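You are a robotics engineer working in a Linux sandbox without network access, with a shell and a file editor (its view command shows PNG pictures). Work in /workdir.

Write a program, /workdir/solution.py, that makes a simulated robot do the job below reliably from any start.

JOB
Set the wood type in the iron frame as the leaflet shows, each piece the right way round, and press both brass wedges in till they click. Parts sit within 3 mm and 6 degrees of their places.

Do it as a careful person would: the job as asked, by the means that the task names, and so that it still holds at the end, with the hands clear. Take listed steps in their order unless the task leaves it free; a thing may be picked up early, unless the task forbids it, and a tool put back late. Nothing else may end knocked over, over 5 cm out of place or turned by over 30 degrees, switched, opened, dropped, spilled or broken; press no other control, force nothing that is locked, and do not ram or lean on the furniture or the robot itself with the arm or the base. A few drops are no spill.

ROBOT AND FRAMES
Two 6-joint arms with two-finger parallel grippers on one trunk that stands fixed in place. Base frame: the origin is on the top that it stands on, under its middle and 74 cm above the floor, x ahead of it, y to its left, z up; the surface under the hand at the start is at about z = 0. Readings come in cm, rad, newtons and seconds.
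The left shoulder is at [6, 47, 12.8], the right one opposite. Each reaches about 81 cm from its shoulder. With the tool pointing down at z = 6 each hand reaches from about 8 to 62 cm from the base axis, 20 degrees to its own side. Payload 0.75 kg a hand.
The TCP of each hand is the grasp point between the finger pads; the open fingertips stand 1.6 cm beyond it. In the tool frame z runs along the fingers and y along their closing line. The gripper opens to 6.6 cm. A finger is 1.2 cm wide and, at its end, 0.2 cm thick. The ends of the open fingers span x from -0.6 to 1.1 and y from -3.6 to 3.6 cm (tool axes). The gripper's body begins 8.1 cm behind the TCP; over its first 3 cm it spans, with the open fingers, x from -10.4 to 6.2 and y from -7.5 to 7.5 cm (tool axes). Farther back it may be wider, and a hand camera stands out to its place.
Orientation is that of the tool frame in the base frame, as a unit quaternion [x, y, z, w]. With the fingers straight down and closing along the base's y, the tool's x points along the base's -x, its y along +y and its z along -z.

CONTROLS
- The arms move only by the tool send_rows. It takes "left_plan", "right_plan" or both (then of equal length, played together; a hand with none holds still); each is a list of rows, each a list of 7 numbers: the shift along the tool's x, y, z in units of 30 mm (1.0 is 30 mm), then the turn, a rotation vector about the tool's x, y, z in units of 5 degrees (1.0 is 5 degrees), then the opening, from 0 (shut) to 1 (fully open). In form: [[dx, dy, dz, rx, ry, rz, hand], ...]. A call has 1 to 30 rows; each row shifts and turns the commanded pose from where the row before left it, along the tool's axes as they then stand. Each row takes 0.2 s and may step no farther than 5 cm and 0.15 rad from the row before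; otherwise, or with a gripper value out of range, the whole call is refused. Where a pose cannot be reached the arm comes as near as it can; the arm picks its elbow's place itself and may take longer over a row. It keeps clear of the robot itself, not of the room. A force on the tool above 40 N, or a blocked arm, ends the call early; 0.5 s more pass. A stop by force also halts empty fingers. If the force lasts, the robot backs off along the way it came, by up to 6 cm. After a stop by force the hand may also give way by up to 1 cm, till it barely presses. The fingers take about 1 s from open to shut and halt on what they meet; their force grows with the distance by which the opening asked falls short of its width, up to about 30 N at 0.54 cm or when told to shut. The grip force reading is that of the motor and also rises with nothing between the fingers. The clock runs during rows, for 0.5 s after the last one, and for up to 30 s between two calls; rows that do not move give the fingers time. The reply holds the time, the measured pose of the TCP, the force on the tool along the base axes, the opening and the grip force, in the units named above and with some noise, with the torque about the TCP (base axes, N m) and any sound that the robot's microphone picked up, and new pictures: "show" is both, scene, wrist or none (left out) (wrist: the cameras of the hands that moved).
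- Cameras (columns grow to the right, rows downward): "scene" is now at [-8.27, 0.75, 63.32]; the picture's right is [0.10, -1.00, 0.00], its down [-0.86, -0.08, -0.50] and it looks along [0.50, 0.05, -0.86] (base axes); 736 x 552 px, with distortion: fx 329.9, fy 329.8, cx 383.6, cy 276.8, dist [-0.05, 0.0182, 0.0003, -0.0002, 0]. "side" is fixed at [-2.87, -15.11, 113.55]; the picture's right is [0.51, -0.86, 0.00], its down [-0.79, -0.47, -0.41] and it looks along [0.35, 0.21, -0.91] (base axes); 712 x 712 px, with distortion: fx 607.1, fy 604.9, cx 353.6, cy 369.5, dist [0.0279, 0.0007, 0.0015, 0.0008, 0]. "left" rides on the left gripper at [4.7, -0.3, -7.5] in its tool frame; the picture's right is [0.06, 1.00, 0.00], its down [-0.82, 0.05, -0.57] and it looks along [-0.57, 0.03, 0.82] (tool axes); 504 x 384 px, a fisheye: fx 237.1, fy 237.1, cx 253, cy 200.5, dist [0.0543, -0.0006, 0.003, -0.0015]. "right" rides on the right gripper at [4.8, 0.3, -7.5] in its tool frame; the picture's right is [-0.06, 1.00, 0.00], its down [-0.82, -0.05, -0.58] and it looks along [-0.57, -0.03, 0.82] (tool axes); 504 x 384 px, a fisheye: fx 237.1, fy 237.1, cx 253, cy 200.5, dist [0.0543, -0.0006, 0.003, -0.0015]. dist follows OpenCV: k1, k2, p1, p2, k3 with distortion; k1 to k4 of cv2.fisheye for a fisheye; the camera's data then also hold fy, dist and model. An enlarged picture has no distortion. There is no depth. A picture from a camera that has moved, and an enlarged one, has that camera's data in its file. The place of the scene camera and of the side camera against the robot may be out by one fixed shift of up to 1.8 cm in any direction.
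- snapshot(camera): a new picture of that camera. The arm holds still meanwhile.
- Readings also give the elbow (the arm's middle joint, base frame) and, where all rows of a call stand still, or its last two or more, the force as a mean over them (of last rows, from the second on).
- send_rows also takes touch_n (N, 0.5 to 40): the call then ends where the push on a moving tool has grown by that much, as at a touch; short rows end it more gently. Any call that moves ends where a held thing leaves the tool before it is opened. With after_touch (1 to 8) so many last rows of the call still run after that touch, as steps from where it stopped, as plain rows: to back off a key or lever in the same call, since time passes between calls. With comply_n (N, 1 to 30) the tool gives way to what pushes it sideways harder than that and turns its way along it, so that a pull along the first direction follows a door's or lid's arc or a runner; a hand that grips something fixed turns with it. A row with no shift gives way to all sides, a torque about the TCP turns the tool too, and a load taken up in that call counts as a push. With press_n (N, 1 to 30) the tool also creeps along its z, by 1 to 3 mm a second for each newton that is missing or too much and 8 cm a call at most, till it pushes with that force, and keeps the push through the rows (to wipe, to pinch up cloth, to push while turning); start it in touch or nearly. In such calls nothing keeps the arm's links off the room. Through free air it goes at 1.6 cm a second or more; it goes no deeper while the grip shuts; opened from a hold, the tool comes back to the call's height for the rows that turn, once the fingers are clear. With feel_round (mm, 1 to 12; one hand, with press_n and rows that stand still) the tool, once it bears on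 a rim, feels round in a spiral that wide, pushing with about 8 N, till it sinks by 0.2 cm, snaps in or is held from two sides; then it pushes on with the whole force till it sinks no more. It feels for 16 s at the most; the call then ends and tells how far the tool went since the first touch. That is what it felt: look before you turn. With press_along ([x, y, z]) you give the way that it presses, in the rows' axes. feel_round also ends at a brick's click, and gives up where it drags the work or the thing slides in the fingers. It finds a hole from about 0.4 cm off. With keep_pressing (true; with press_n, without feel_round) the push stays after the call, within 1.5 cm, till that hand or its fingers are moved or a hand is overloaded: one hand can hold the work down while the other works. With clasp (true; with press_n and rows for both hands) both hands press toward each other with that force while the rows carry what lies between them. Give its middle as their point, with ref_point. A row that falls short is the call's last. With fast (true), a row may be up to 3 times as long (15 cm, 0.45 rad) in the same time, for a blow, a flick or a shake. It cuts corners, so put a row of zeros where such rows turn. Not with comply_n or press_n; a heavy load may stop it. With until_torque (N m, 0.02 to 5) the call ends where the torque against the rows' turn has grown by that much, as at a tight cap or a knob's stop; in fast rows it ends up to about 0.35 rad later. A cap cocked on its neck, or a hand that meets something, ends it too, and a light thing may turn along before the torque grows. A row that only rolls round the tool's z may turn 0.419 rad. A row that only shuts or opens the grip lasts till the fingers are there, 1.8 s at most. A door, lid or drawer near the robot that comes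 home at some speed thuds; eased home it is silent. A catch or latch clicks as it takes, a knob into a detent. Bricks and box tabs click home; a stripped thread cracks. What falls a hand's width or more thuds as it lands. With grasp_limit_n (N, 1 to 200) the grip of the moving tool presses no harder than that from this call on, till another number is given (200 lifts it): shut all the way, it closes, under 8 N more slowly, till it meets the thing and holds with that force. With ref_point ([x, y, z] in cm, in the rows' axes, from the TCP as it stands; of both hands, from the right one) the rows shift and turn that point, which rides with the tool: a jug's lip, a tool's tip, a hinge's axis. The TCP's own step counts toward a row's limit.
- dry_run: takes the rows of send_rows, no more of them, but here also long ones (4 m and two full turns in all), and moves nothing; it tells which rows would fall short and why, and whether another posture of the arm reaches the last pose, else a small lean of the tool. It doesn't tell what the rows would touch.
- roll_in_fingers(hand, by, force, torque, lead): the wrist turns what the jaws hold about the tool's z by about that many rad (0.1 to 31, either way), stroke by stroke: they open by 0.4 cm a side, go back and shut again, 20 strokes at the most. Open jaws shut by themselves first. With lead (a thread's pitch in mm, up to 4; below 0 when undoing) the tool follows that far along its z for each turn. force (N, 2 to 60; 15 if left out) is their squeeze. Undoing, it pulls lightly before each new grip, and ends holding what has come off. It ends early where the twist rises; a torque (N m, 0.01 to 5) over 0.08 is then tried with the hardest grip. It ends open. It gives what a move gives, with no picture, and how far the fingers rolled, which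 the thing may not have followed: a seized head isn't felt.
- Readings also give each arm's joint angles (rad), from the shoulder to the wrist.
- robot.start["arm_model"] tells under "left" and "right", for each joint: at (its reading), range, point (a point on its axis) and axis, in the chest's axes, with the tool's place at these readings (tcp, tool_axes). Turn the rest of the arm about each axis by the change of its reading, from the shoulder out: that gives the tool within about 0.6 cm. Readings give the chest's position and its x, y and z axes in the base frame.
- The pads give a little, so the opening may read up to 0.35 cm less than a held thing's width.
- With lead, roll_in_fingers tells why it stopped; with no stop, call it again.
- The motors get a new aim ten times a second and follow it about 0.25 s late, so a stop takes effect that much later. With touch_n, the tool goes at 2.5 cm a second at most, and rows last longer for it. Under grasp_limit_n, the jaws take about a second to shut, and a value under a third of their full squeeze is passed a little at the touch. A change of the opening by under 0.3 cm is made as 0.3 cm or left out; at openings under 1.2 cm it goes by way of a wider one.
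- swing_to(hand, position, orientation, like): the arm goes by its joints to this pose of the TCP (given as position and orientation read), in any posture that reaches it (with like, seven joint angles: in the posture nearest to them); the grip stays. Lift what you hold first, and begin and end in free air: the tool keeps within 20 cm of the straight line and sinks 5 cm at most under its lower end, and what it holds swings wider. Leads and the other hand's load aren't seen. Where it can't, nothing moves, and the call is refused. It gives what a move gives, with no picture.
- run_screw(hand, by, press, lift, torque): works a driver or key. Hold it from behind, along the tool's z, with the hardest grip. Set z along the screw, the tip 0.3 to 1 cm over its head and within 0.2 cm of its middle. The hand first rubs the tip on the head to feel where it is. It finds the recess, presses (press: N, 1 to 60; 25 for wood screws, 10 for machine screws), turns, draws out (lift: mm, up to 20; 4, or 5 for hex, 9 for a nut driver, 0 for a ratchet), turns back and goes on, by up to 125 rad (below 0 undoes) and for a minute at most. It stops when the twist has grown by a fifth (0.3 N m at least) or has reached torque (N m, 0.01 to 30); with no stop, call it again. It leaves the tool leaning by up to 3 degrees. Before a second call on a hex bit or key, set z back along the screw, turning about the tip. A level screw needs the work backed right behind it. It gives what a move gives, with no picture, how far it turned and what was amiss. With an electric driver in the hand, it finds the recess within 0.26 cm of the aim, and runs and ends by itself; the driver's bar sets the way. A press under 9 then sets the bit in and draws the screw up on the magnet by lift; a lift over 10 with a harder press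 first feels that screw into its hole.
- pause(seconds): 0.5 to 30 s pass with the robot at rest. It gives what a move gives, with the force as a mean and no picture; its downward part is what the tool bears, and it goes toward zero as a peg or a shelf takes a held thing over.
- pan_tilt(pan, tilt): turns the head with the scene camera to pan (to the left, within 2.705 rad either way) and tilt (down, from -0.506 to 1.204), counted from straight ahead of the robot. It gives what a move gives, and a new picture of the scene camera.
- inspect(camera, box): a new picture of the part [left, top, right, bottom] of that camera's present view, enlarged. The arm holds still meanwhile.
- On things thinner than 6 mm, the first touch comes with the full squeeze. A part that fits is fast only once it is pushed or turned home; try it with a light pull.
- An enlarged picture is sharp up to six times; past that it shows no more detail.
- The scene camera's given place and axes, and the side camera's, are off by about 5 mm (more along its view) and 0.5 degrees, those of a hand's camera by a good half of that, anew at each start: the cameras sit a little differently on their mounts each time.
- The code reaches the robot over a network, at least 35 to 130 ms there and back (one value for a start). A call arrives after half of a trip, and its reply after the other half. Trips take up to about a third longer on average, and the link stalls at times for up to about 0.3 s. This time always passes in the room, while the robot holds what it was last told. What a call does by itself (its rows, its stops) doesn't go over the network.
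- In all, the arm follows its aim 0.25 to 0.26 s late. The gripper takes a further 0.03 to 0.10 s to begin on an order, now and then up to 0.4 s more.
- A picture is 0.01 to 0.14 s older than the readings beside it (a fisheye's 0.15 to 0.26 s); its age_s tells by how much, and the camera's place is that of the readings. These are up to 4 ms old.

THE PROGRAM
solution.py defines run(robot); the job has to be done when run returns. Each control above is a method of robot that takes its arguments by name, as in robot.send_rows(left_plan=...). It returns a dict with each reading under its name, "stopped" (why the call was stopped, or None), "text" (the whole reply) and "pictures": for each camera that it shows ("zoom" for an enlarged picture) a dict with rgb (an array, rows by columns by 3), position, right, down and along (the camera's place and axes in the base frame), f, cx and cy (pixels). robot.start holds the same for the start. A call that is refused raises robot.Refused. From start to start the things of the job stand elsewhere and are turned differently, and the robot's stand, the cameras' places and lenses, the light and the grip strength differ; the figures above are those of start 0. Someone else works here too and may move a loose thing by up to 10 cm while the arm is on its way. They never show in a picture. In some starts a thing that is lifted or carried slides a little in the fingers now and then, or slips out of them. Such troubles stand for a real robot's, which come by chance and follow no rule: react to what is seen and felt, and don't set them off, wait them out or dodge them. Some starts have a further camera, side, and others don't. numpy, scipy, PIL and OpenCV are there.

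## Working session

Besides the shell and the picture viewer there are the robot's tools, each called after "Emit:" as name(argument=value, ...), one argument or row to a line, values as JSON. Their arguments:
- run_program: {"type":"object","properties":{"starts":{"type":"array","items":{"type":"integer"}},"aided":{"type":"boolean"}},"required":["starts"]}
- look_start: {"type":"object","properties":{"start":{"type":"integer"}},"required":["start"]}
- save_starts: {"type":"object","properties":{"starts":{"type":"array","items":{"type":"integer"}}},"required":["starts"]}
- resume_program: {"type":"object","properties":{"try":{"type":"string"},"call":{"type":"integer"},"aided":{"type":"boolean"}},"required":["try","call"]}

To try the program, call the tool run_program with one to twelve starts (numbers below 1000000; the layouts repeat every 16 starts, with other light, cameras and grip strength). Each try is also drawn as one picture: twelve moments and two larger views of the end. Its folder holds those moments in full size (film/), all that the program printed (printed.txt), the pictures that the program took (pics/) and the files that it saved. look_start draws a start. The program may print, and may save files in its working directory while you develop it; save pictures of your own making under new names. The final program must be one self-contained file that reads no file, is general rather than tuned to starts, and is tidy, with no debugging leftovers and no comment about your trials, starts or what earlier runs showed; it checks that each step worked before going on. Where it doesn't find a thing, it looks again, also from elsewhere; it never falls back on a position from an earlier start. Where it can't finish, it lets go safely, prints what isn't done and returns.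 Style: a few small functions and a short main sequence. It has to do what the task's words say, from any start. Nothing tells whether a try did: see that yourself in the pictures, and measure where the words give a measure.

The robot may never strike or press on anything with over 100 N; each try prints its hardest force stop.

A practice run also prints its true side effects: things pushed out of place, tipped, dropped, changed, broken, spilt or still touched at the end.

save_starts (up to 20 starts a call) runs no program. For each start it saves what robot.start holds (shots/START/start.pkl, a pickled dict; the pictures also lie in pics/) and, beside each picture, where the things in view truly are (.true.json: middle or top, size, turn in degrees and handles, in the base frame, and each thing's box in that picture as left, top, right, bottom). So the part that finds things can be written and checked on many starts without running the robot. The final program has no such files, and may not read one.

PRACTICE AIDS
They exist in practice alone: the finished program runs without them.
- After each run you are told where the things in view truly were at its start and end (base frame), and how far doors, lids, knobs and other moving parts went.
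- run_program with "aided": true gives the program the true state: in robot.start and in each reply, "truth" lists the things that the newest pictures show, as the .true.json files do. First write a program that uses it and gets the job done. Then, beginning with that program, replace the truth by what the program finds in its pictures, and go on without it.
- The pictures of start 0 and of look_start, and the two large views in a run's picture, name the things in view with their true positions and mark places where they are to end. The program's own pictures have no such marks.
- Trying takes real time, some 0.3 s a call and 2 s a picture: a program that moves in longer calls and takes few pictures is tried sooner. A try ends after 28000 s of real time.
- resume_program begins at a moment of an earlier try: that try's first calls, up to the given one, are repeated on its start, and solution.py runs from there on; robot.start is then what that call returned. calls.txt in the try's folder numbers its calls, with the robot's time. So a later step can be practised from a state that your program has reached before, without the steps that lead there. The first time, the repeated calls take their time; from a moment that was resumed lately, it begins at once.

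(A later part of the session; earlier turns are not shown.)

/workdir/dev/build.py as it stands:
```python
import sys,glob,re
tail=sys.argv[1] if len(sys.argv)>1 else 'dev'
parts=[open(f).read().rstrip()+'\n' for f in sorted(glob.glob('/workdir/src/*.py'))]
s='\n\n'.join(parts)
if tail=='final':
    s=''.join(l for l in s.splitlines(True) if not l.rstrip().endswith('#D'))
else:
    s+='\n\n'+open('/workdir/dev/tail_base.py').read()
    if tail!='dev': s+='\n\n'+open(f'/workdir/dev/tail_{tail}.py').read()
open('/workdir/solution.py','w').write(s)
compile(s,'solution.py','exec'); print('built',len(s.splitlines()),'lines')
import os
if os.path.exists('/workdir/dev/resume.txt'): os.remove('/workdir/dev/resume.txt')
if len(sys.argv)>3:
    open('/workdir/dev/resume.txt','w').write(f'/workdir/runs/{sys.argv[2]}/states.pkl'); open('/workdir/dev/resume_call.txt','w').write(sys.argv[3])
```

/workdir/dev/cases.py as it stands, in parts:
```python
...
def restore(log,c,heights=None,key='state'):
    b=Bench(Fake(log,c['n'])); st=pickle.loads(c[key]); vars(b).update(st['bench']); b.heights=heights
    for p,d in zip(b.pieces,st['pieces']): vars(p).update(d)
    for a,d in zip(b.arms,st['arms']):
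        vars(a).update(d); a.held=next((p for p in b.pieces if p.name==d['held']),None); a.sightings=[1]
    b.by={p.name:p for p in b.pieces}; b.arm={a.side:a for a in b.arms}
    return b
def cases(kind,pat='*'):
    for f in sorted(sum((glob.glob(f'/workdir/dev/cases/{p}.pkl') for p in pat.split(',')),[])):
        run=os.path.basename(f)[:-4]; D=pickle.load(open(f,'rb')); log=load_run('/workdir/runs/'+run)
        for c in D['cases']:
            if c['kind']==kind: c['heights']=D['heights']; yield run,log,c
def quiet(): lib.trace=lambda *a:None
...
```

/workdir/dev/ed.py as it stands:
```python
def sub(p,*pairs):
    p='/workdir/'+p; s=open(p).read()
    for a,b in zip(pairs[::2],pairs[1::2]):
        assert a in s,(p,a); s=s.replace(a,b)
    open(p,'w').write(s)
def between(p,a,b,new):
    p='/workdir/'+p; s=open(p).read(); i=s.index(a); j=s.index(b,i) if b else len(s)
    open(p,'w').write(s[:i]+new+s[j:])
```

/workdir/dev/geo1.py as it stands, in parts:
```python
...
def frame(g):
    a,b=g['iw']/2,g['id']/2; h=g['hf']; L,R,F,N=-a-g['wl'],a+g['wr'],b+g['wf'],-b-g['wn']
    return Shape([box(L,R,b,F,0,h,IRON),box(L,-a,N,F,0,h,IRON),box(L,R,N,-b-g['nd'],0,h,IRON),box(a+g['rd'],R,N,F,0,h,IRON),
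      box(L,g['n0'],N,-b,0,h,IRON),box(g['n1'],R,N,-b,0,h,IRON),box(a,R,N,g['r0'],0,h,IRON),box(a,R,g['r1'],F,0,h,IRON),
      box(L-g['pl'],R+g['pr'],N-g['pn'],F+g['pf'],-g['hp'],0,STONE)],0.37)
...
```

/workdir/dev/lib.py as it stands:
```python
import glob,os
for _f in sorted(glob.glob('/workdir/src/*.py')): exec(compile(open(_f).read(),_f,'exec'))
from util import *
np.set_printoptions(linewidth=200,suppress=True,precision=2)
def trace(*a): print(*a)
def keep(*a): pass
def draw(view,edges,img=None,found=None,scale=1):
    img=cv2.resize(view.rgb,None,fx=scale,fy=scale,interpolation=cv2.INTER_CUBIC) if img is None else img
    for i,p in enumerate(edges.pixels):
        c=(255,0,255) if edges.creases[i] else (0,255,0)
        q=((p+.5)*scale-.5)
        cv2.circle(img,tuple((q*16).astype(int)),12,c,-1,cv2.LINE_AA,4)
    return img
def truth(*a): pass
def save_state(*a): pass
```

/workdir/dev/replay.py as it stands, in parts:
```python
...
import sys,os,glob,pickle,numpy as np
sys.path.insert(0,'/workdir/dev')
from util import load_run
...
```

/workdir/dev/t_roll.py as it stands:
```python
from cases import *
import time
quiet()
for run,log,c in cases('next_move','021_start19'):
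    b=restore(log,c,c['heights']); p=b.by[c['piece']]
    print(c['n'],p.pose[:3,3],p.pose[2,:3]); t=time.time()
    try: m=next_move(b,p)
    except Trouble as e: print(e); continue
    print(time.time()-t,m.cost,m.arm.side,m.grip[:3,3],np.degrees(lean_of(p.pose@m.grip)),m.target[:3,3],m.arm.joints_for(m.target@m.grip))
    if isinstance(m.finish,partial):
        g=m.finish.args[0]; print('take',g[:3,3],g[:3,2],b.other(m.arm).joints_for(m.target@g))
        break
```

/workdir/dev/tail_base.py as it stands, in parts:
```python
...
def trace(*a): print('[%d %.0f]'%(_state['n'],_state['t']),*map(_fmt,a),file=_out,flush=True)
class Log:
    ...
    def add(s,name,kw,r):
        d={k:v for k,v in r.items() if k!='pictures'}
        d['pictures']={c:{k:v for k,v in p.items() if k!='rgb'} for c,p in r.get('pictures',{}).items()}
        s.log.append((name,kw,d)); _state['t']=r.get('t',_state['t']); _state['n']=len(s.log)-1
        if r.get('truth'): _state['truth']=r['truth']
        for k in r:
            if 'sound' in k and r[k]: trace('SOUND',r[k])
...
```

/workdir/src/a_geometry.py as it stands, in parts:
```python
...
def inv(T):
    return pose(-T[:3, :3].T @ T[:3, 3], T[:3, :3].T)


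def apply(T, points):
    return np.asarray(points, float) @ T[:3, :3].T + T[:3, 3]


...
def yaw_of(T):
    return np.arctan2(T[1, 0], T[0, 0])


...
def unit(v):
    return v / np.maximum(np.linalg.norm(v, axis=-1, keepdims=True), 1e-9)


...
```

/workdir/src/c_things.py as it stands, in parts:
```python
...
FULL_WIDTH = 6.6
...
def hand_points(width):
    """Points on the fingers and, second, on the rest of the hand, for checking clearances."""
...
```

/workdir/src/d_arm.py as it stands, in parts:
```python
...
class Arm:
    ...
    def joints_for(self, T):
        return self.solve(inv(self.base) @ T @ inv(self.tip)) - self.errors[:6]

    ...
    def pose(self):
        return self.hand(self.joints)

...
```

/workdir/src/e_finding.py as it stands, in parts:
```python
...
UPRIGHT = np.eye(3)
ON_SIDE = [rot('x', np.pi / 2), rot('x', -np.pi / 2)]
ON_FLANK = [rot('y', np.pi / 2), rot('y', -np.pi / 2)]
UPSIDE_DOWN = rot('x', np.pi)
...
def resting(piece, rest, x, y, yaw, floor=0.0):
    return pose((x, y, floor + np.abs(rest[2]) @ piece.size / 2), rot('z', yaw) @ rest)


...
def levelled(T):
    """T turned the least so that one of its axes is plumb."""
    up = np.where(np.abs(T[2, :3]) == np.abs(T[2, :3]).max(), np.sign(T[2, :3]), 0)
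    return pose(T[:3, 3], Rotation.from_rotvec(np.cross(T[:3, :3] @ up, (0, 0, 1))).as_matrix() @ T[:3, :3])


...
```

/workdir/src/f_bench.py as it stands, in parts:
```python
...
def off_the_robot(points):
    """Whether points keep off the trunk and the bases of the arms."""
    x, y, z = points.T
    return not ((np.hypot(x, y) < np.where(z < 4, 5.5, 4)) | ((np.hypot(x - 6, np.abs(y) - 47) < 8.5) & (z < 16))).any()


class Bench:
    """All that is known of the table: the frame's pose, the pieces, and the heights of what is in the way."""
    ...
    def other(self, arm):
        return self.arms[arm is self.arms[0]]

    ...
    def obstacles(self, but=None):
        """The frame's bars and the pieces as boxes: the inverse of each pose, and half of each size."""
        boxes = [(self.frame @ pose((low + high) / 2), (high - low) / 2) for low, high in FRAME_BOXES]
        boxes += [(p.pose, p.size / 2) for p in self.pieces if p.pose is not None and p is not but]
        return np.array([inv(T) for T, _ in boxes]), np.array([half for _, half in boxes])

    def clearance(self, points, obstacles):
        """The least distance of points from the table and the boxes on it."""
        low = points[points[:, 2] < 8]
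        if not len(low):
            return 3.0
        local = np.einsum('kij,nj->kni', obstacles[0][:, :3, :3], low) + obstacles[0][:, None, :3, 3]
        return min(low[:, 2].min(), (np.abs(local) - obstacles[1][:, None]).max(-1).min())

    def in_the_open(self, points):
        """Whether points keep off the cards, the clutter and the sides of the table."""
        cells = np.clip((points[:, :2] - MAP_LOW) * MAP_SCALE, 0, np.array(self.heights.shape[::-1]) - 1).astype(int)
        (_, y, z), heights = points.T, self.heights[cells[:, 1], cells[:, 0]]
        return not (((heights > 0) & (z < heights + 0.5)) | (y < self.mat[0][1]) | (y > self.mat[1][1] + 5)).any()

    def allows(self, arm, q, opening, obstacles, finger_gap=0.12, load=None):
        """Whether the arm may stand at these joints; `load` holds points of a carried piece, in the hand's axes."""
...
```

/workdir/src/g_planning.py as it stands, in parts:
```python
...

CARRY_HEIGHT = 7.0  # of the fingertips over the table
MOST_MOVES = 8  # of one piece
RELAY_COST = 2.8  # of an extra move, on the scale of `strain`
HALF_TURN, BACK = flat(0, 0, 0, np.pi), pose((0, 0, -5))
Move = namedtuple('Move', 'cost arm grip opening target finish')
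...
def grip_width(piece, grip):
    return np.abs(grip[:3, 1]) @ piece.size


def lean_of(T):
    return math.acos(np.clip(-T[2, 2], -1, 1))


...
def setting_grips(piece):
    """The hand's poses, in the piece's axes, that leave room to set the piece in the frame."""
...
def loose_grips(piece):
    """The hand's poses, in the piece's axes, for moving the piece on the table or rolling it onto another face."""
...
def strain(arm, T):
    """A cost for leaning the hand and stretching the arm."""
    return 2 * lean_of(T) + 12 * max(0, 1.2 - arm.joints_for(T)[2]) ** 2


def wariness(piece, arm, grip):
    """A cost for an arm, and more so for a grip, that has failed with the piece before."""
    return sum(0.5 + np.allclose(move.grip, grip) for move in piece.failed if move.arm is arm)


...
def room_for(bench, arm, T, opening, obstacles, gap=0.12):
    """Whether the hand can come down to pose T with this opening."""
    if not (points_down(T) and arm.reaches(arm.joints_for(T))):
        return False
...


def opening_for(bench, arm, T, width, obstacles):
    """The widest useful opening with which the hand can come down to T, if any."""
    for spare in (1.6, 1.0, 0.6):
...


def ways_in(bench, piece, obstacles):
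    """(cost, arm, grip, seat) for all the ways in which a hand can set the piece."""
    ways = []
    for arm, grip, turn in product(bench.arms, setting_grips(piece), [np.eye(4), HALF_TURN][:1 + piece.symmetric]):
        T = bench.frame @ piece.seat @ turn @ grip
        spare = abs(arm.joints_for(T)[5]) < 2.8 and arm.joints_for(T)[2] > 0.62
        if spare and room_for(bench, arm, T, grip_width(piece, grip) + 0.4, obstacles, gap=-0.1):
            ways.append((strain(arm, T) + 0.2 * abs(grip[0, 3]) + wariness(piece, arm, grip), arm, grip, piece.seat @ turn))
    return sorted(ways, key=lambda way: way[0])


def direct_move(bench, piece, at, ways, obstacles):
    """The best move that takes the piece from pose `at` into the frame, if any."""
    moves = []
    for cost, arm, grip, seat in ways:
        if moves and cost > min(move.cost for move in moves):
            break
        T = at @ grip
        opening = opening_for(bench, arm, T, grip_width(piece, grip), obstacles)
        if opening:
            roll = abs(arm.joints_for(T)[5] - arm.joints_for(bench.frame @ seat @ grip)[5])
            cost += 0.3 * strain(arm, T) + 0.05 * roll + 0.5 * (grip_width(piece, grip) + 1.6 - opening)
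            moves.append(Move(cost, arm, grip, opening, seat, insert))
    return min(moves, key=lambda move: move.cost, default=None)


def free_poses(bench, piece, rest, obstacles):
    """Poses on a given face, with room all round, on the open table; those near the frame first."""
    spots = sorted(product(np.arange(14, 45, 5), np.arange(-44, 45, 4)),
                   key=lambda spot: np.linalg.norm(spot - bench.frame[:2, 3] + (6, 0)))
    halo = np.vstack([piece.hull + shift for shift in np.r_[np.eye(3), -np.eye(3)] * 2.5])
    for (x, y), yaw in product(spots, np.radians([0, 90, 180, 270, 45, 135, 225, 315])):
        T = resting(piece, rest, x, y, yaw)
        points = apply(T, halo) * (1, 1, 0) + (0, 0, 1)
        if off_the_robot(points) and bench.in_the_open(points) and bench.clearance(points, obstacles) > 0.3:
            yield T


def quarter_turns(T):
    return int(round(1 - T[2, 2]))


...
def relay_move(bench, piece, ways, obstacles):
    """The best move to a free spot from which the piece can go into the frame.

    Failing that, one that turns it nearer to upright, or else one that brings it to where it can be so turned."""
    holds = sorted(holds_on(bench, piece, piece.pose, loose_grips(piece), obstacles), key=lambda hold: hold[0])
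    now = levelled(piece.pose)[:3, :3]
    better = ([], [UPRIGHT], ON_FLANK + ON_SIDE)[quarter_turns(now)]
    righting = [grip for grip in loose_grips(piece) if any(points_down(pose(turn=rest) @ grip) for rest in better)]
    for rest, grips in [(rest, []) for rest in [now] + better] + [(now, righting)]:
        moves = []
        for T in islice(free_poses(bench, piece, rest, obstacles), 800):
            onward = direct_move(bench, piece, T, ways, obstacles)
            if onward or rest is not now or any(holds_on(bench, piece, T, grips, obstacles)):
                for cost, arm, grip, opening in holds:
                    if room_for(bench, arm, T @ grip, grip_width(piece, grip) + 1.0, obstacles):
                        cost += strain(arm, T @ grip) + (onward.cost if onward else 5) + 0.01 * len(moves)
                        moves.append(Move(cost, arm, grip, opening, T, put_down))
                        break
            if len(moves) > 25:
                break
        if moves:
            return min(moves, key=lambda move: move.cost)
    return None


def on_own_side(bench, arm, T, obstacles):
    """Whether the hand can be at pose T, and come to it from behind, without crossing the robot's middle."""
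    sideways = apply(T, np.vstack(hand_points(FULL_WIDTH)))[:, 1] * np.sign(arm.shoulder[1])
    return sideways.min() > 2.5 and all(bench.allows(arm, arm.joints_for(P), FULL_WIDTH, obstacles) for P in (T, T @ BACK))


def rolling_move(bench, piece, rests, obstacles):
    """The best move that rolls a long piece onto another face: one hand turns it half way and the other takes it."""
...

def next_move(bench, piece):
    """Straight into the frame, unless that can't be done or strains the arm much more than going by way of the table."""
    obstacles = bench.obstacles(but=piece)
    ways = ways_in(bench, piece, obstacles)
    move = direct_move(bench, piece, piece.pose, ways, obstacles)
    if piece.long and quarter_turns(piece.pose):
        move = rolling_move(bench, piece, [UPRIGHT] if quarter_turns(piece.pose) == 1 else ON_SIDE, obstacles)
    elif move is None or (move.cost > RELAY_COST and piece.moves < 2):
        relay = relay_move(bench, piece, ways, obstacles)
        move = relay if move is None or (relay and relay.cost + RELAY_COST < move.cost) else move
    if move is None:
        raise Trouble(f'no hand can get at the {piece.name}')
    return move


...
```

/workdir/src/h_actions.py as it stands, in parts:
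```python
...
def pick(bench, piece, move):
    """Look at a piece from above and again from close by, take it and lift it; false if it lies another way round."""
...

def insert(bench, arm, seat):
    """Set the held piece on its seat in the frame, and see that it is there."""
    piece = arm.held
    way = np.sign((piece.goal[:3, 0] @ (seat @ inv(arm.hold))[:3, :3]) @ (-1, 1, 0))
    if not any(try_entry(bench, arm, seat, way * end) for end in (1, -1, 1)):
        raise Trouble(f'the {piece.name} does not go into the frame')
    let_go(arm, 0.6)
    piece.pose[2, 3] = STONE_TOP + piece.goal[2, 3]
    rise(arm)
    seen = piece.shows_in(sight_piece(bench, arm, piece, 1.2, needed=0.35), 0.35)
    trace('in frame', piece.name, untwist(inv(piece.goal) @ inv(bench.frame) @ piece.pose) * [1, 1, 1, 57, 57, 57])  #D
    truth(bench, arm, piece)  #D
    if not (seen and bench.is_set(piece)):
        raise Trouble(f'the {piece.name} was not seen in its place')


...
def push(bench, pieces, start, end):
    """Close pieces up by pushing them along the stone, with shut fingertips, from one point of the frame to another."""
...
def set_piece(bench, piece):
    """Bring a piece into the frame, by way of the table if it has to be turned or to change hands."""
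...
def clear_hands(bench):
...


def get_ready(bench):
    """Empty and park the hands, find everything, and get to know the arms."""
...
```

```bash
cd /workdir/dev && cat > /tmp/e1.py <<'EOF'
import sys; sys.path.insert(0,'/workdir/dev')
from ed import *
between('src/g_planning.py','def on_own_side(','def next_move(','')
between('src/g_planning.py','def ways_in(','def free_poses(','''def ways_in(bench, piece, obstacles):
    """All the ways in which a hand can set the piece, as moves that are yet to be given an opening."""
    for arm, grip, turn in product(bench.arms, setting_grips(piece), [np.eye(4), HALF_TURN][:1 + piece.symmetric]):
        seat = bench.frame @ piece.seat @ turn
        joints = arm.joints_for(seat @ grip)
        spare = abs(joints[5]) < 2.8 and joints[2] > 0.62
        if spare and room_for(bench, arm, seat @ grip, grip_width(piece, grip) + 0.4, obstacles, gap=-0.1):
            yield Move(strain(arm, seat @ grip) + 0.2 * abs(grip[0, 3]), arm, grip, None, seat, insert)


def side_grips(bench, arm, piece, T, rest, obstacles):
    """Grips that suit a piece on a given face, and keep the hand on its own side when the piece is at pose T."""
    points = np.vstack(hand_points(FULL_WIDTH))
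    for grip in loose_grips(piece):
        if lean_of(pose(turn=rest) @ grip) < 0.7 and (apply(T @ grip, points)[:, 1] * np.sign(arm.shoulder[1])).min() > 2.5:
            if all(bench.allows(arm, arm.joints_for(T @ P), FULL_WIDTH, obstacles) for P in (grip, grip @ BACK)):
                yield grip


def ways_to_roll(bench, piece, obstacles):
    """The ways to roll a long piece a quarter turn nearer to upright: each hand turns it by half of that."""
    now = levelled(piece.pose)[:3, :3]
    for rest, way, x, arm in product([UPRIGHT] if quarter_turns(now) == 1 else ON_SIDE, (1, -1), (22, 28), bench.arms):
        along, up, taker = (way, 0, 0), unit(now[2] + rest[2]), bench.other(arm)
        T = pose((x, 0, HANDOVER_HEIGHT), np.array([np.cross(along, up), along, up]))
        takes = list(side_grips(bench, taker, piece, T, rest, obstacles))
        for grip, take in product(side_grips(bench, arm, piece, T, now, obstacles), takes):
            yield Move(strain(arm, T @ grip) + strain(taker, T @ take), arm, grip, None, T, partial(hand_over, take))


def direct_move(bench, piece, at, ways, obstacles):
    """The best of some ways, sorted by cost, that can begin with the piece at pose `at`, if any."""
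    moves = []
    for way in ways:
        if moves and way.cost > min(move.cost for move in moves):
            break
        arm, T, width = way.arm, at @ way.grip, grip_width(piece, way.grip)
        opening = opening_for(bench, arm, T, width, obstacles)
        if opening:
            roll = abs(arm.joints_for(T)[5] - arm.joints_for(way.target @ way.grip)[5])
            cost = way.cost + 0.3 * strain(arm, T) + 0.05 * roll + 0.5 * (width + 1.6 - opening)
            moves.append(way._replace(cost=cost, opening=opening))
    return min(moves, key=lambda move: move.cost, default=None)


''')
sub('src/g_planning.py','''    ways = ways_in(bench, piece, obstacles)
    move = direct_move(bench, piece, piece.pose, ways, obstacles)
    if piece.long and quarter_turns(piece.pose):
        move = rolling_move(bench, piece, [UPRIGHT] if quarter_turns(piece.pose) == 1 else ON_SIDE, obstacles)
    elif move is None''','''    ways = (ways_to_roll if piece.long and quarter_turns(piece.pose) else ways_in)(bench, piece, obstacles)
    ways = [way._replace(cost=way.cost + wariness(piece, way.arm, way.grip)) for way in ways]
    ways.sort(key=lambda way: way.cost)
    move = direct_move(bench, piece, piece.pose, ways, obstacles)
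    if move is None''','''    better = ([], [UPRIGHT], ON_FLANK + ON_SIDE)[quarter_turns(now)]
''','''    better = [] if piece.long else ([], [UPRIGHT], ON_FLANK + ON_SIDE)[quarter_turns(now)]
''','''CARRY_HEIGHT = 7.0  # of the fingertips over the table
''','''CARRY_HEIGHT, HANDOVER_HEIGHT = 7.0, 16.0  # of the fingertips over the table
''','''    """Straight into the frame, unless that can't be done or strains the arm much more than going by way of the table."""''',
'''    """Straight on, unless that can't be done or strains the arm much more than going by way of the table."""''',
'''    """The best move to a free spot from which the piece can go into the frame.''','''    """The best move to a free spot from which the piece can go on in one of some ways.''')
sub('src/h_actions.py','''def insert(bench, arm, seat):
    """Set the held piece on its seat in the frame, and see that it is there."""
    piece = arm.held
''','''def insert(bench, arm, T):
    """Set the held piece on its seat in the frame, at pose T, and see that it is there."""
    piece, seat = arm.held, inv(bench.frame) @ T
''')
EOF
python /tmp/e1.py; export OMP_NUM_THREADS=1; sed -i 's/        break//' t_roll.py; cat >> t_roll.py <<'EOF'
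    elif c['n']>100:
        p.pose=m.target; m=next_move(b,p); print(' then',m.cost,m.arm.side,m.grip[:3,3],np.degrees(lean_of(p.pose@m.grip)),m.target[:3,3],m.arm.joints_for(m.target@m.grip))
        g=m.finish.args[0]; print('take',g[:3,3],g[:3,2],b.other(m.arm).joints_for(m.target@g)); break
EOF
python t_roll.py
```

```text
68 [9.51 0.64 1.15] [-0. -0.  1.]
0.10221004486083984 1.477997698664067 right [3.   0.   0.25] 11.000000002549886 [28.77 -0.1   3.15] [1.01 0.47 1.51 0.14 1.03 2.54]
108 [7.09 1.41 0.63] [0. 1. 0.]
2.2899372577667236 5.395891869493101 left [-6.  0.  0.] 19.00000000025835 [29.   44.    0.63] [ 0.15  0.19  2.1  -0.16  1.14  2.7 ]
 then 3.6294416379683874 left [6. 0. 0.] 19.000000000000092 [22.  0. 16.] [-1.5   0.02  1.97  1.    0.91  2.87]
take [-6.  0.  0.] [ 0.33  0.   -0.95] [0.8  0.41 1.42 0.81 1.65 2.45]
```

```bash
cd /workdir/dev && cat > tail_p4.py <<'EOF'
# topple some long pieces on purpose, then set the first three pieces
import random
_job=_main
def topple(bench,piece):
    ob=bench.obstacles(but=piece); ways=sorted(ways_to_roll(bench,piece,ob),key=lambda w:w.cost)
    for _ in range(2):
        move=direct_move(bench,piece,piece.pose,ways,ob) or relay_move(bench,piece,ways,ob)
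        pick(bench,piece,move); move.finish(bench,move.arm,move.target)
        if move.finish is not put_down: break
    print('toppled',piece.name,piece.pose[2,:3].round(2),piece.pose[:3,3].round(1))
def set_type(bench):
    strip, far_stick, near_stick, *blocks, long_wedge, short_wedge = bench.pieces
    set_piece(bench, strip); set_piece(bench, far_stick)
    push(bench, [far_stick, strip], (0, -0.9, 0.7), (0, 1.9, 0.7)); set_piece(bench,near_stick)
def _main(robot):
    global Bench,UPRIGHT
    rng=random.Random(int(robot.start['left_position'][0]*100)); bench=Bench(robot); get_ready(bench); P=bench.pieces
    for piece in (P[0],P[rng.choice([1,2])]):
        try: topple(bench,piece)
        except Trouble as t: print('topple failed',piece.name,t); get_ready(bench)
    if rng.random()<0.5 and quarter_turns(P[0].pose)==1:
        old=UPRIGHT; UPRIGHT=UPSIDE_DOWN
        try: topple(bench,P[0])
        except Trouble as t: print('topple failed',t)
        UPRIGHT=old
    clear_hands(bench); trace('ROLLED'); Bench=lambda r:bench
    _job(robot)
EOF
cd ..; python dev/build.py p4
```

```text
built 1938 lines
```

Emit:
run_program(
  starts=[19,4,10],
  aided=true,
)

```text
start 19: the program ran to its end; ended at 593 s after 201 calls; force stops 0; side effects: ty border is still touched; picture: runs/022_start19/film.png
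truly, at the start (base frame, cm): star type block middle [18.3, 33.9, 1.2], turned -60.0 degrees; letter s type block middle [37.1, 22.2, 1.2], turned 88.0 degrees; letter k type block middle [38.6, 33.8, 1.2], turned -112.0 degrees; letter n type block middle [25.9, 31.5, 1.2], turned 153.0 degrees; letter a type block middle [38.3, 14.6, 1.2], turned -6.0 degrees; letter h type block middle [32.2, 27.7, 1.2], turned -152.0 degrees; letter t type block middle [39.3, -4.3, 1.2], turned -25.0 degrees; heart type block middle [27.4, 20.2, 1.2], turned 8.0 degrees; diamond border strip middle [10.7, 1.0, 1.2], turned -91.0 degrees; spacing stick middle [5.8, -23.5, 0.7], turned -159.0 degrees; spacing stick middle [29.0, -52.0, 0.7], turned 21.0 degrees; long brass wedge middle [29.6, -40.8, 0.9], turned 40.0 degrees; short brass wedge middle [29.4, -27.7, 0.9], turned 124.0 degrees; type layout card middle [55.3, 19.9, 10.7], turned -100.0 degrees; leaflet middle [54.3, -24.2, 13.3], turned -93.0 degrees
truly, at the end (base frame, cm): star type block middle [18.3, 33.9, 1.2], turned -60.0 degrees; letter s type block middle [37.1, 22.2, 1.2], turned 88.0 degrees; letter k type block middle [38.6, 33.8, 1.2], turned -112.0 degrees; letter n type block middle [25.9, 31.5, 1.2], turned 153.0 degrees; letter a type block middle [38.3, 14.6, 1.2], turned -6.0 degrees; letter h type block middle [32.2, 27.7, 1.2], turned -152.0 degrees; letter t type block middle [39.3, -4.3, 1.2], turned -25.0 degrees; heart type block middle [27.4, 20.2, 1.2], turned 8.0 degrees; diamond border strip middle [22.9, 0.0, 16.3], turned -90.0 degrees; spacing stick middle [5.8, -23.5, 0.7], turned -159.0 degrees; spacing stick middle [30.0, 40.0, 1.1], turned 0.0 degrees; long brass wedge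 middle [29.6, -40.8, 0.9], turned 40.0 degrees; short brass wedge middle [29.4, -27.7, 0.9], turned 124.0 degrees; leaflet middle [54.3, -24.2, 13.3], turned -93.0 degrees; type layout card middle [55.3, 19.9, 10.7], turned -100.0 degrees
toppled diamond strip [ 0.  1. -0.] [ 29.1 -19.9   0.7]
toppled near stick [-0.  1.  0.] [29.1 39.9  1.1]
topple failed there is no room to put the diamond strip down
Traceback (most recent call last):
  File "solution.py", line 1906, in run
    try: _main(L)
         ~~~~~^^^
  File "solution.py", line 1937, in _main
    clear_hands(bench); trace('ROLLED'); Bench=lambda r:bench
    ~~~~~~~~~~~^^^^^^^
  File "solution.py", line 1773, in clear_hands
    lay_aside(bench, arm)
    ~~~~~~~~~^^^^^^^^^^^^
  File "solution.py", line 1567, in lay_aside
    raise Trouble(f'there is no room to put the {piece.name} down')
<run_path>.Trouble: there is no room to put the diamond strip down

start 4: the program ran to its end; ended at 1373 s after 510 calls; force stops 0; side effects: none; picture: runs/022_start4/film.png
truly, at the start (base frame, cm): star type block middle [20.7, 37.8, 1.2], turned 144.0 degrees; letter s type block middle [45.2, 23.6, 1.2], turned -132.0 degrees; letter k type block middle [26.6, 23.6, 1.2], turned -10.0 degrees; letter n type block middle [10.7, 21.5, 1.2], turned 168.0 degrees; letter a type block middle [39.3, 43.0, 1.2], turned -23.0 degrees; letter h type block middle [36.1, 23.8, 1.2], turned -9.0 degrees; letter t type block middle [12.3, 12.9, 1.2], turned -129.0 degrees; heart type block middle [30.4, 33.1, 1.2], turned -19.0 degrees; diamond border strip middle [24.2, -21.2, 1.2], turned 4.0 degrees; spacing stick middle [30.8, -25.9, 0.7], turned 2.0 degrees; spacing stick middle [14.7, -1.7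, 0.7], turned 96.0 degrees; long brass wedge middle [27.8, -42.2, 0.9], turned -55.0 degrees; short brass wedge middle [37.6, -33.5, 0.9], turned 64.0 degrees; type layout card middle [60.4, 24.5, 10.7], turned -81.0 degrees; leaflet middle [57.4, -19.4, 13.3], turned -89.0 degrees
truly, at the end (base frame, cm): star type block middle [20.7, 37.8, 1.2], turned 144.0 degrees; letter s type block middle [45.2, 23.6, 1.2], turned -132.0 degrees; letter k type block middle [26.6, 23.6, 1.2], turned -10.0 degrees; letter n type block middle [10.7, 21.5, 1.2], turned 168.0 degrees; letter a type block middle [39.3, 43.0, 1.2], turned -23.0 degrees; letter h type block middle [36.1, 23.8, 1.2], turned -9.0 degrees; letter t type block middle [12.3, 12.9, 1.2], turned -129.0 degrees; heart type block middle [30.4, 33.1, 1.2], turned -19.0 degrees; diamond border strip middle [35.0, -0.1, 3.2], turned 90.0 degrees; spacing stick middle [33.3, 0.0, 2.7], turned -90.0 degrees; spacing stick middle [26.1, 0.0, 2.7], turned 90.0 degrees; long brass wedge middle [27.8, -42.2, 0.9], turned -55.0 degrees; short brass wedge middle [37.6, -33.5, 0.9], turned 64.0 degrees; leaflet middle [57.4, -19.4, 13.3], turned -89.0 degrees; type layout card middle [60.4, 24.5, 10.7], turned -81.0 degrees
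toppled diamond strip [-0. -1. -0.] [14.  27.9  0.7]
toppled far stick [-0.  1. -0.] [19.2 -4.2  1.2]
toppled diamond strip [-0.  0. -1.] [14. -4.  1.]
Looking again, because the right arm was stopped: stopped in row 24 (right hand): the held thing left the tool; the commanded pose is now the measured one.
The type is set, and both wedges have clicked.

start 10: the program ran to its end; ended at 1317 s after 504 calls; force stops 0; side effects: none; picture: runs/022_start10/film.png
truly, at the start (base frame, cm): star type block middle [40.7, 50.3, 1.2], turned -178.0 degrees; letter s type block middle [25.0, 36.6, 1.2], turned -73.0 degrees; letter k type block middle [46.2, 25.1, 1.2], turned -132.0 degrees; letter n type block middle [30.8, 55.0, 1.2], turned -113.0 degrees; letter a type block middle [12.0, 32.2, 1.2], turned 89.0 degrees; letter h type block middle [14.0, 8.0, 1.2], turned 54.0 degrees; letter t type block middle [27.4, 28.4, 1.2], turned -122.0 degrees; heart type block middle [41.6, 36.5, 1.2], turned 33.0 degrees; diamond border strip middle [27.5, -13.1, 1.2], turned -6.0 degrees; spacing stick middle [38.9, -21.7, 0.7], turned 171.0 degrees; spacing stick middle [26.3, -30.3, 0.7], turned 11.0 degrees; long brass wedge middle [28.2, -38.9, 0.9], turned -132.0 degrees; short brass wedge middle [46.4, -38.0, 0.9], turned 108.0 degrees; type layout card middle [65.6, 30.0, 10.7], turned -93.0 degrees; leaflet middle [64.0, -14.2, 13.3], turned -93.0 degrees
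truly, at the end (base frame, cm): star type block middle [40.7, 50.3, 1.2], turned -178.0 degrees; letter s type block middle [25.0, 36.6, 1.2], turned -73.0 degrees; letter k type block middle [46.2, 25.1, 1.2], turned -132.0 degrees; letter n type block middle [30.8, 55.0, 1.2], turned -113.0 degrees; letter a type block middle [12.0, 32.2, 1.2], turned 89.0 degrees; letter h type block middle [14.0, 8.0, 1.2], turned 54.0 degrees; letter t type block middle [27.4, 28.4, 1.2], turned -122.0 degrees; heart type block middle [41.6, 36.5, 1.2], turned 33.0 degrees; diamond border strip middle [40.0, 4.9, 3.2], turned 90.0 degrees; spacing stick middle [31.1, 4.9, 2.7], turned 90.0 degrees; spacing stick middle [38.3, 5.0, 2.7], turned -90.0 degrees; long brass wedge middle [28.2, -38.9, 0.9], turned -132.0 degrees; short brass wedge middle [46.4, -38.0, 0.9], turned 108.0 degrees; leaflet middle [64.0, -14.2, 13.3], turned -93.0 degrees; type layout card middle [65.6, 30.0, 10.7], turned -93.0 degrees
toppled diamond strip [ 0.  1. -0.] [19.  -8.1  0.7]
toppled near stick [0. 1. 0.] [19.  20.1  1.1]
toppled diamond strip [ 0. -0. -1.] [18.9 -8.1  1.3]
The type is set, and both wedges have clicked.
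```

```bash
cd /workdir && grep -v -e match -e route -e "  check " -e merits -e "] frame" runs/022_start19/trace.txt | tail -14; echo; grep -v -e match -e route -e settle -e "  check " -e merits -e "] frame" -e touch -e wall -e TRUE runs/022_start4/trace.txt | sed -n '8,200p' | cut -c1-150
```

```text
[174 514] settle right [ 0.08  0.08 -0.23] [  0.     0.     0.     0.   -10.29  12.23]
[176 515] piece diamond strip 0.76 251 1.00 [ 29.04 -19.84   0.69] [0.03 0.01 0.09]
[177 517] settle right [ 0.01 -0.12 -0.16] [ 0.    3.81  3.85 -7.67 -3.   15.5 ]
[178 518] settle right [ 0.01  0.03 -0.18] [ 0.    0.    0.    0.   -1.85  2.49]
[179 519] gripped diamond strip 2.21 2.30 [ 0.05  0.03 -0.18 -0.08 -0.27  0.65]
[185 548] held diamond strip 0.89 230 [ 0.07 -0.04  0.06 -0.09 -0.67 -0.38]
[186 549] settle right [-0.07 -0.03 -0.23] [ 0.    2.26 -0.27  0.    4.41 -4.59]
[187 550] settle right [-0.08  0.03 -0.18] [ 0.    1.36  0.    0.    1.38 -5.26]
[192 578] settle left [ 0.01  0.21 -0.15] [ -0.23  -3.45   9.86   7.1   -2.71 -13.23]
[193 579] settle left [ 0.03  0.09 -0.3 ] [ 0.    0.    0.   -9.    1.17  5.06]
[194 580] settle left [-0.03  0.15 -0.28] [ 0.    0.    5.39 -2.12 -0.23 -4.07]
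[195 581] settle left [-0.09  0.08 -0.18] [ 0.    0.   -0.13  0.    0.    1.7 ]
[197 584] gripped diamond strip 1.08 1.25 [-0.02  0.25 -0.01  0.72 -0.15  0.05]
[201 593] cpu 30.69

[69 177] errors [-1.84  0.15 -1.14  4.08  1.49 -0.85] [ 1.15 -0.88  0.22] [0.42 0.44 0.39]
[72 190] piece diamond strip 0.85 530 1.00 [ 25.87 -21.69   1.14] [-0.05  0.16 -0.  ]
[74 194] piece diamond strip 0.89 421 1.00 [ 25.85 -21.67   1.19] [-0.02  0.02  0.05]
[76 198] gripped diamond strip 1.09 1.25 [-0.04 -0.06  0.05 -0.05  0.18  0.14]
[80 209] held diamond strip 0.86 338 [ 0.09  0.05 -0.01 -0.05  0.15  0.24]
[90 236] gripped diamond strip 2.22 2.30 [-0.08  0.01  0.16 -0.73 -0.11 -0.68]
[100 279] held diamond strip 0.96 254 [-0.19 -0.06 -0.05 -0.04 -0.13  0.14]
[111 319] piece far stick 0.81 193 0.75 [16.35 -2.11  0.7 ] [0.03 0.21 0.  ]
[115 325] piece far stick 0.82 163 1.00 [16.36 -2.13  0.71] [ 0.02 -0.03  0.  ]
[117 328] gripped far stick 1.99 2.10 [ 0.02  0.07 -0.    0.07 -0.1  -0.2 ]
[121 340] held far stick 1.00 150 [-0.   -0.05  0.04  0.05 -0.34 -0.57]
[129 373] gripped far stick 1.29 1.40 [-0.02 -0.14  0.13  0.44  0.44  0.11]
[141 428] held far stick 0.97 138 [ 0.02 -0.02  0.08  0.1   0.55  1.09]
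[154 464] piece diamond strip 0.93 386 1.00 [13.71 27.57  0.63] [-0.31 -0.34 -0.03]
[156 469] piece diamond strip 0.86 288 1.00 [13.72 27.57  0.65] [0.01 0.   0.02]
[158 473] gripped diamond strip 2.22 2.30 [ 0.05 -0.02  0.05  0.03  0.03 -0.11]
[164 502] held diamond strip 0.80 185 [-0.07 -0.02 -0.02 -0.04  0.27  1.09]
[173 536] gripped diamond strip 1.09 1.25 [-0.1  -0.06  0.12 -0.3   0.22 -0.  ]
[184 579] held diamond strip 1.00 114 [-0.    0.    0.02  0.   -0.51  0.14]
[192 599] ROLLED
[193 600] scene 0 0.84
[194 600] check 0.78 519
[195 603] scene 0.00 0.84
[210 612] scene 0.60 0.84
[213 615] scene -0.60 0.86
[216 615] MOVE diamond strip right [22.  0. 16.] 3.57 2.85 19.00 48.04
[221 642] piece diamond strip 1.00 223 1.00 [13.89 -3.87  1.16] [-0.02  0.21  0.01]
[225 647] piece diamond strip 0.99 187 1.00 [13.9  -3.92  1.19] [ 0.02 -0.05  0.03]
[227 651] gripped diamond strip 1.09 1.25 [-0.01  0.01  0.11  0.25  0.14  1.08]
[231 664] held diamond strip 0.84 116 [0.02 0.02 0.05 0.03 0.51 0.41]
[242 699] gripped diamond strip 2.22 2.30 [ 0.01 -0.15  0.06  1.19  0.41  0.33]
[255 757] held diamond strip 0.93 233 [ 0.08  0.12 -0.08 -0.09 -0.57  0.55]
[263 772] MOVE diamond strip right [22.  0. 16.] 3.57 3.90 19.00 48.04
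[272 817] piece diamond strip 0.94 380 1.00 [13.99 -3.86  0.76] [0.01 0.26 0.09]
[278 825] piece diamond strip 0.93 313 1.00 [13.99 -3.85  0.75] [ 0.    0.02 -0.01]
[280 828] gripped diamond strip 2.22 2.30 [-0.09  0.03 -0.02  0.33 -0.02  0.98]
[284 842] held diamond strip 0.99 273 [ 0.09 -0.04 -0.04  0.09  0.57 -0.38]
[299 882] gripped diamond strip 1.09 1.25 [-0.04 -0.3  -0.28  0.57 -0.24  0.71]
[312 940] held diamond strip 0.75 267 [-0.24 -0.02  0.25  0.02 -0.91  0.07]
[317 952] MOVE diamond strip left final 0.52 2.85 11.00 11.00
[319 954] piece diamond strip 0.80 645 1.00 [14.02 -4.03  1.23] [ 0.06 -0.08 -0.02]
[321 958] piece diamond strip 0.82 569 0.80 [13.96 -3.93  1.15] [-0.06  0.1  -0.08]
[323 962] gripped diamond strip 1.09 1.25 [ 0.02  0.05  0.21 -0.31  0.01 -0.32]
[326 969] held diamond strip 0.79 472 [ 0.   -0.01  0.19  0.   -0.    0.18]
[330 974] held diamond strip 0.77 457 [ 0.   -0.02  0.19 -0.01  0.14  0.15]
[347 998] piece diamond strip 0.78 585 0.60 [36.61 -0.54  3.05] [-0.08  0.05 -0.1 ]
[347 998] in frame diamond strip [ -0.02  -0.01  -0.1    0.    -0.   178.97]
[347 998] MOVE far stick right final 0.19 3.70 0.00 0.00
[353 1023] piece far stick 0.95 273 1.00 [ 32.19 -26.55   0.69] [-0.28 -0.08  0.  ]
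[355 1027] piece far stick 0.81 222 1.00 [ 32.17 -26.54   0.7 ] [-0.02  0.01  0.01]
[357 1030] gripped far stick 1.99 2.10 [-0.01 -0.01  0.1  -0.21  0.1  -0.12]
[359 1040] TROUBLE the right arm was stopped: stopped in row 24 (right hand): the held thing left the tool; the commanded pose is now the measured one
[364 1055] scene 0 0.89
[365 1055] check 0.77 465
[366 1057] scene 0.00 0.89
[380 1065] scene 0.60 0.83
[382 1068] scene -0.60 0.86
[384 1068] MOVE far stick right final 0.67 3.70 0.00 0.00
[387 1080] piece far stick 1.00 284 1.00 [ 26.85 -24.69   0.69] [-0.15  0.07  0.  ]
[391 1086] piece far stick 0.97 270 1.00 [ 26.86 -24.65   0.7 ] [0.   0.04 0.01]
[396 1093] gripped far stick 1.99 2.10 [ 0.04 -0.04 -0.09  0.26  0.   -0.05]
[400 1104] held far stick 0.99 228 [-0.    0.02  0.02 -0.02 -0.15 -0.1 ]
[406 1111] held far stick 0.99 229 [-0.    0.02 -0.01 -0.01 -0.16 -0.11]
[418 1129] piece far stick 0.85 241 0.88 [33.38 -0.4   2.7 ] [0.09 0.11 0.  ]
[418 1129] in frame far stick [ -0.16  -1.57   0.     0.     0.   178.94]
[423 1139] pushed [-0.29  1.69  0.92] [0.  1.9 0.7] [-7.  -9.5  1. ] 0.21
[425 1142] MOVE near stick left [22.  0. 16.] 3.82 3.00 19.00 48.04
[432 1180] piece near stick 0.95 225 1.00 [18.55 -4.24  1.05] [ 0.11 -0.16  0.  ]
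[438 1188] piece near stick 0.77 146 1.00 [18.47 -4.21  1.05] [-0.07  0.03  0.  ]
[440 1192] gripped near stick 1.29 1.40 [ 0.06 -0.08 -0.05  0.08  0.3  -0.52]
[447 1228] held near stick 1.00 80 [0.02 0.06 0.02 0.03 0.13 0.66]
[460 1258] gripped near stick 1.99 2.10 [-0.1  -0.13  0.19  0.18 -0.    1.19]
[470 1300] held near stick 1.00 156 [ 0.04 -0.   -0.1   0.   -1.92 -0.14]
[478 1314] MOVE near stick right final 0.01 3.70 0.00 0.00
[482 1329] piece near stick 0.75 218 1.00 [13.98 -3.88  0.66] [ 0.07  0.04 -0.  ]
[487 1336] piece near stick 0.85 236 1.00 [13.94 -3.76  0.66] [-0.04  0.12  0.01]
[489 1340] gripped near stick 1.99 2.10 [-0.08 -0.01 -0.01  0.06 -0.19 -0.12]
[492 1347] held near stick 0.84 183 [-0.   -0.02  0.06  0.01  0.12 -0.04]
[496 1352]    slip? 0.61 142 0.68 157
[496 1352] held near stick 0.61 142 [ 0.   -0.02  0.04  0.01 -0.78  0.02]
[510 1373] piece near stick 0.71 192 0.94 [27.89 -0.62  2.7 ] [-0.01 -0.09  0.  ]
[510 1373] in frame near stick [  0.06  -0.77   0.     0.    -0.   178.95]
[510 1373] cpu 63.70
```

View /workdir/runs/022_start19/film.png

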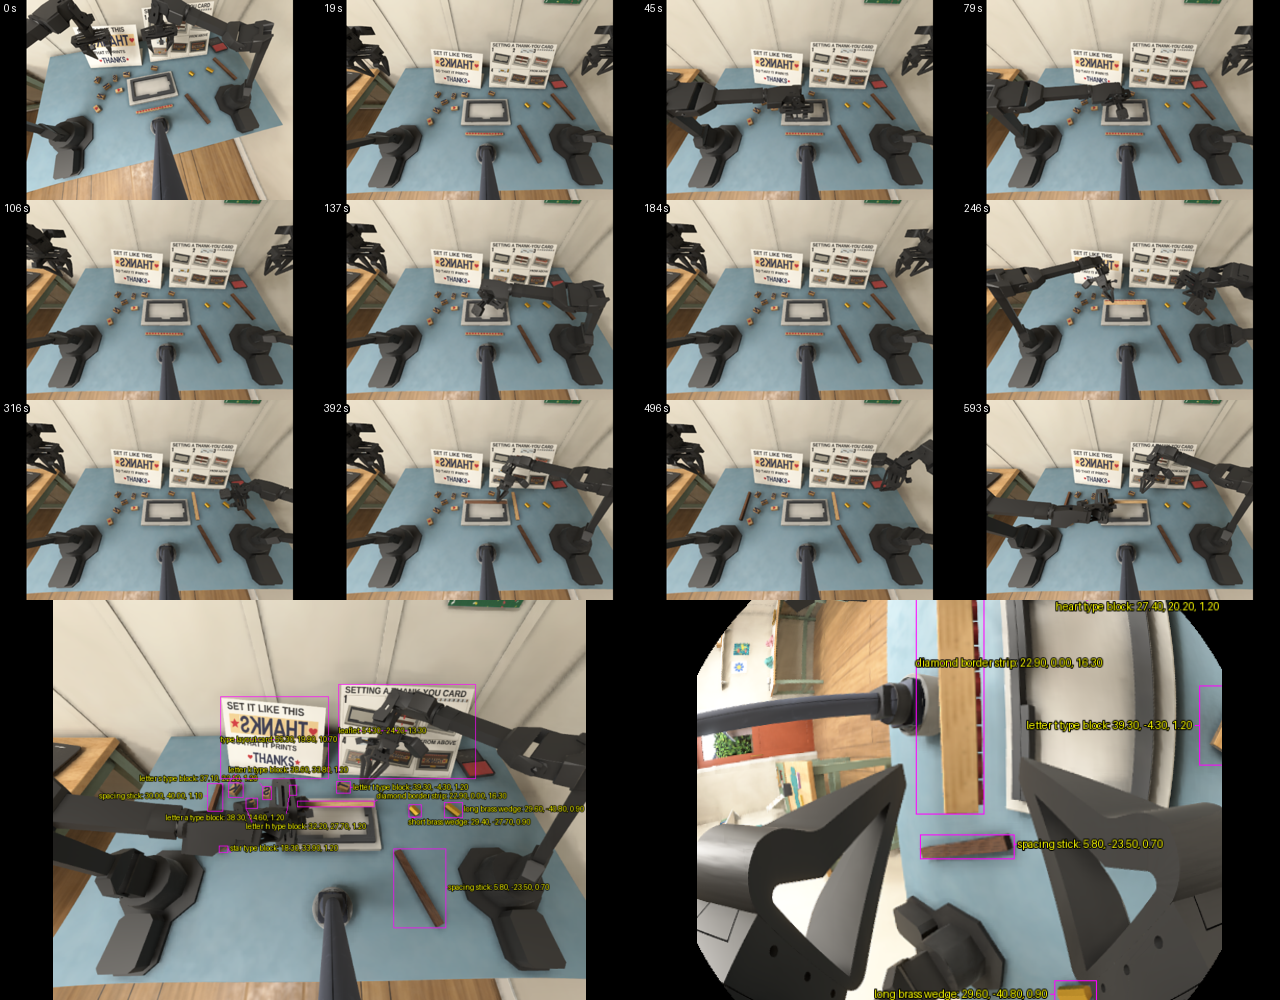

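```bash
cd /workdir/dev && cat > /tmp/e1.py <<'EOF'
import sys; sys.path.insert(0,'/workdir/dev')
from ed import *
between('src/g_planning.py','def free_poses(','def quarter_turns(','''def free_poses(bench, piece, rest, obstacles):
    """Poses on a given face on the open table; first those with ample room, and of these those near the frame."""
    for room, spots in ((2.5, product(range(14, 45, 5), range(-44, 45, 4))),
                        (1.2, product(range(12, 50, 4), range(-63, 64, 3)))):
        halo = np.vstack([piece.hull + shift for shift in np.r_[np.eye(3), -np.eye(3)] * room])
        spots = sorted(spots, key=lambda spot: np.linalg.norm(spot - bench.frame[:2, 3] + (6, 0)))
        for (x, y), yaw in product(spots, np.radians([0, 90, 180, 270, 45, 135, 225, 315])):
            T = resting(piece, rest, x, y, yaw)
            points = apply(T, halo) * (1, 1, 0) + (0, 0, 1)
            if off_the_robot(points) and bench.in_the_open(points) and bench.clearance(points, obstacles) > 0.3:
                yield T


''')
EOF
python /tmp/e1.py; export OMP_NUM_THREADS=1; cat > t_tmp.py <<'EOF'
from cases import *
import time
quiet(); seen=set()
for run,log,c in cases('next_move','016*,017*,020*'):
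    lay=int(run.split('start')[1])%16
    if lay in seen: continue
    seen.add(lay)
    b=restore(log,c,c['heights']); p=b.by['diamond strip']; ob=b.obstacles(but=p); t=time.time()
    P=list(free_poses(b,p,UPRIGHT,ob)); t=time.time()-t
    n1=next(i for i,T in enumerate(P) if (round(T[0,3])-14)%5 or round(T[1,3])%4)
    p.pose=resting(p,ON_SIDE[0],*p.pose[:2,3],yaw_of(p.pose))
    out={}
    for w in ways_to_roll(b,p,ob):
        take=w.finish.args[0]; taker=b.other(w.arm); k=(taker.side,take.round(2).tobytes())
        if k not in out: out[k]=sum(room_for(b,taker,T@take,2.5,ob) for T in P)
    try: m=next_move(b,p); m='roll' if isinstance(m.finish,partial) else 'relay'
    except Trouble as e: m=e
    print(lay,n1,len(P),'%.1f'%t,[(k[0][0],v) for k,v in out.items()],m,flush=True)
EOF
python t_tmp.py
```

```text
5 76 636 6.4 [('r', 128), ('r', 87), ('r', 71), ('r', 159), ('l', 252), ('l', 151), ('l', 141), ('l', 206), ('r', 159), ('r', 87), ('r', 71), ('r', 128), ('l', 206), ('l', 151), ('l', 141), ('l', 252)] roll
6 56 476 6.7 [('r', 105), ('r', 71), ('r', 73), ('r', 107), ('l', 249), ('l', 178), ('l', 162), ('l', 196), ('r', 107), ('r', 71), ('r', 73), ('r', 105), ('l', 196), ('l', 178), ('l', 162), ('l', 249)] roll
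7 116 622 7.0 [('r', 181), ('r', 102), ('r', 86), ('r', 255), ('l', 214), ('l', 98), ('l', 82), ('l', 156), ('r', 255), ('r', 102), ('r', 86), ('r', 181), ('l', 156), ('l', 98), ('l', 82), ('l', 214)] roll
8 126 736 8.2 [('r', 168), ('r', 95), ('r', 95), ('r', 205), ('l', 389), ('l', 228), ('l', 216), ('l', 295), ('r', 205), ('r', 95), ('r', 95), ('r', 168), ('l', 295), ('l', 228), ('l', 216), ('l', 389)] roll
10 90 756 8.0 [('r', 227), ('r', 156), ('r', 121), ('r', 303), ('l', 290), ('l', 145), ('l', 124), ('l', 230), ('r', 303), ('r', 156), ('r', 121), ('r', 227), ('l', 230), ('l', 145), ('l', 124), ('l', 290)] roll
11 106 758 7.2 [('r', 122), ('r', 72), ('r', 57), ('r', 147), ('l', 406), ('l', 298), ('l', 270), ('l', 339), ('r', 147), ('r', 72), ('r', 57), ('r', 122), ('l', 339), ('l', 298), ('l', 270), ('l', 406)] roll
12 86 686 6.3 [('r', 170), ('r', 129), ('r', 109), ('r', 209), ('l', 251), ('l', 160), ('l', 144), ('l', 195), ('r', 209), ('r', 129), ('r', 109), ('r', 170), ('l', 195), ('l', 160), ('l', 144), ('l', 251)] roll
13 78 604 6.2 [('r', 75), ('r', 55), ('r', 47), ('r', 91), ('l', 303), ('l', 202), ('l', 179), ('l', 238), ('r', 91), ('r', 55), ('r', 47), ('r', 75), ('l', 238), ('l', 202), ('l', 179), ('l', 303)] roll
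14 78 552 6.5 [('r', 75), ('r', 44), ('r', 41), ('r', 100), ('l', 264), ('l', 166), ('l', 136), ('l', 188), ('r', 100), ('r', 44), ('r', 41), ('r', 75), ('l', 188), ('l', 166), ('l', 136), ('l', 264)] roll
15 186 906 8.0 [('r', 271), ('r', 209), ('r', 186), ('r', 353), ('l', 421), ('l', 257), ('l', 224), ('l', 315), ('r', 353), ('r', 209), ('r', 186), ('r', 271), ('l', 315), ('l', 257), ('l', 224), ('l', 421)] roll
1 110 580 6.3 [('r', 128), ('r', 101), ('r', 84), ('r', 161), ('l', 245), ('l', 150), ('l', 125), ('l', 159), ('r', 161), ('r', 101), ('r', 84), ('r', 128), ('l', 159), ('l', 150), ('l', 125), ('l', 245)] roll
2 72 720 7.5 [('r', 201), ('r', 170), ('r', 146), ('r', 244), ('l', 285), ('l', 197), ('l', 177), ('l', 219), ('r', 244), ('r', 170), ('r', 146), ('r', 201), ('l', 219), ('l', 197), ('l', 177), ('l', 285)] roll
3 42 516 5.1 [('r', 61), ('r', 24), ('r', 24), ('r', 74), ('l', 255), ('l', 158), ('l', 133), ('l', 183), ('r', 74), ('r', 24), ('r', 24), ('r', 61), ('l', 183), ('l', 158), ('l', 133), ('l', 255)] roll
4 44 640 6.4 [('r', 131), ('r', 111), ('r', 83), ('r', 165), ('l', 202), ('l', 132), ('l', 113), ('l', 161), ('r', 165), ('r', 111), ('r', 83), ('r', 131), ('l', 161), ('l', 132), ('l', 113), ('l', 202)] roll
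9 106 680 6.9 [('r', 133), ('r', 56), ('r', 51), ('r', 156), ('l', 389), ('l', 255), ('l', 230), ('l', 284), ('r', 156), ('r', 56), ('r', 51), ('r', 133), ('l', 284), ('l', 255), ('l', 230), ('l', 389)] roll
```

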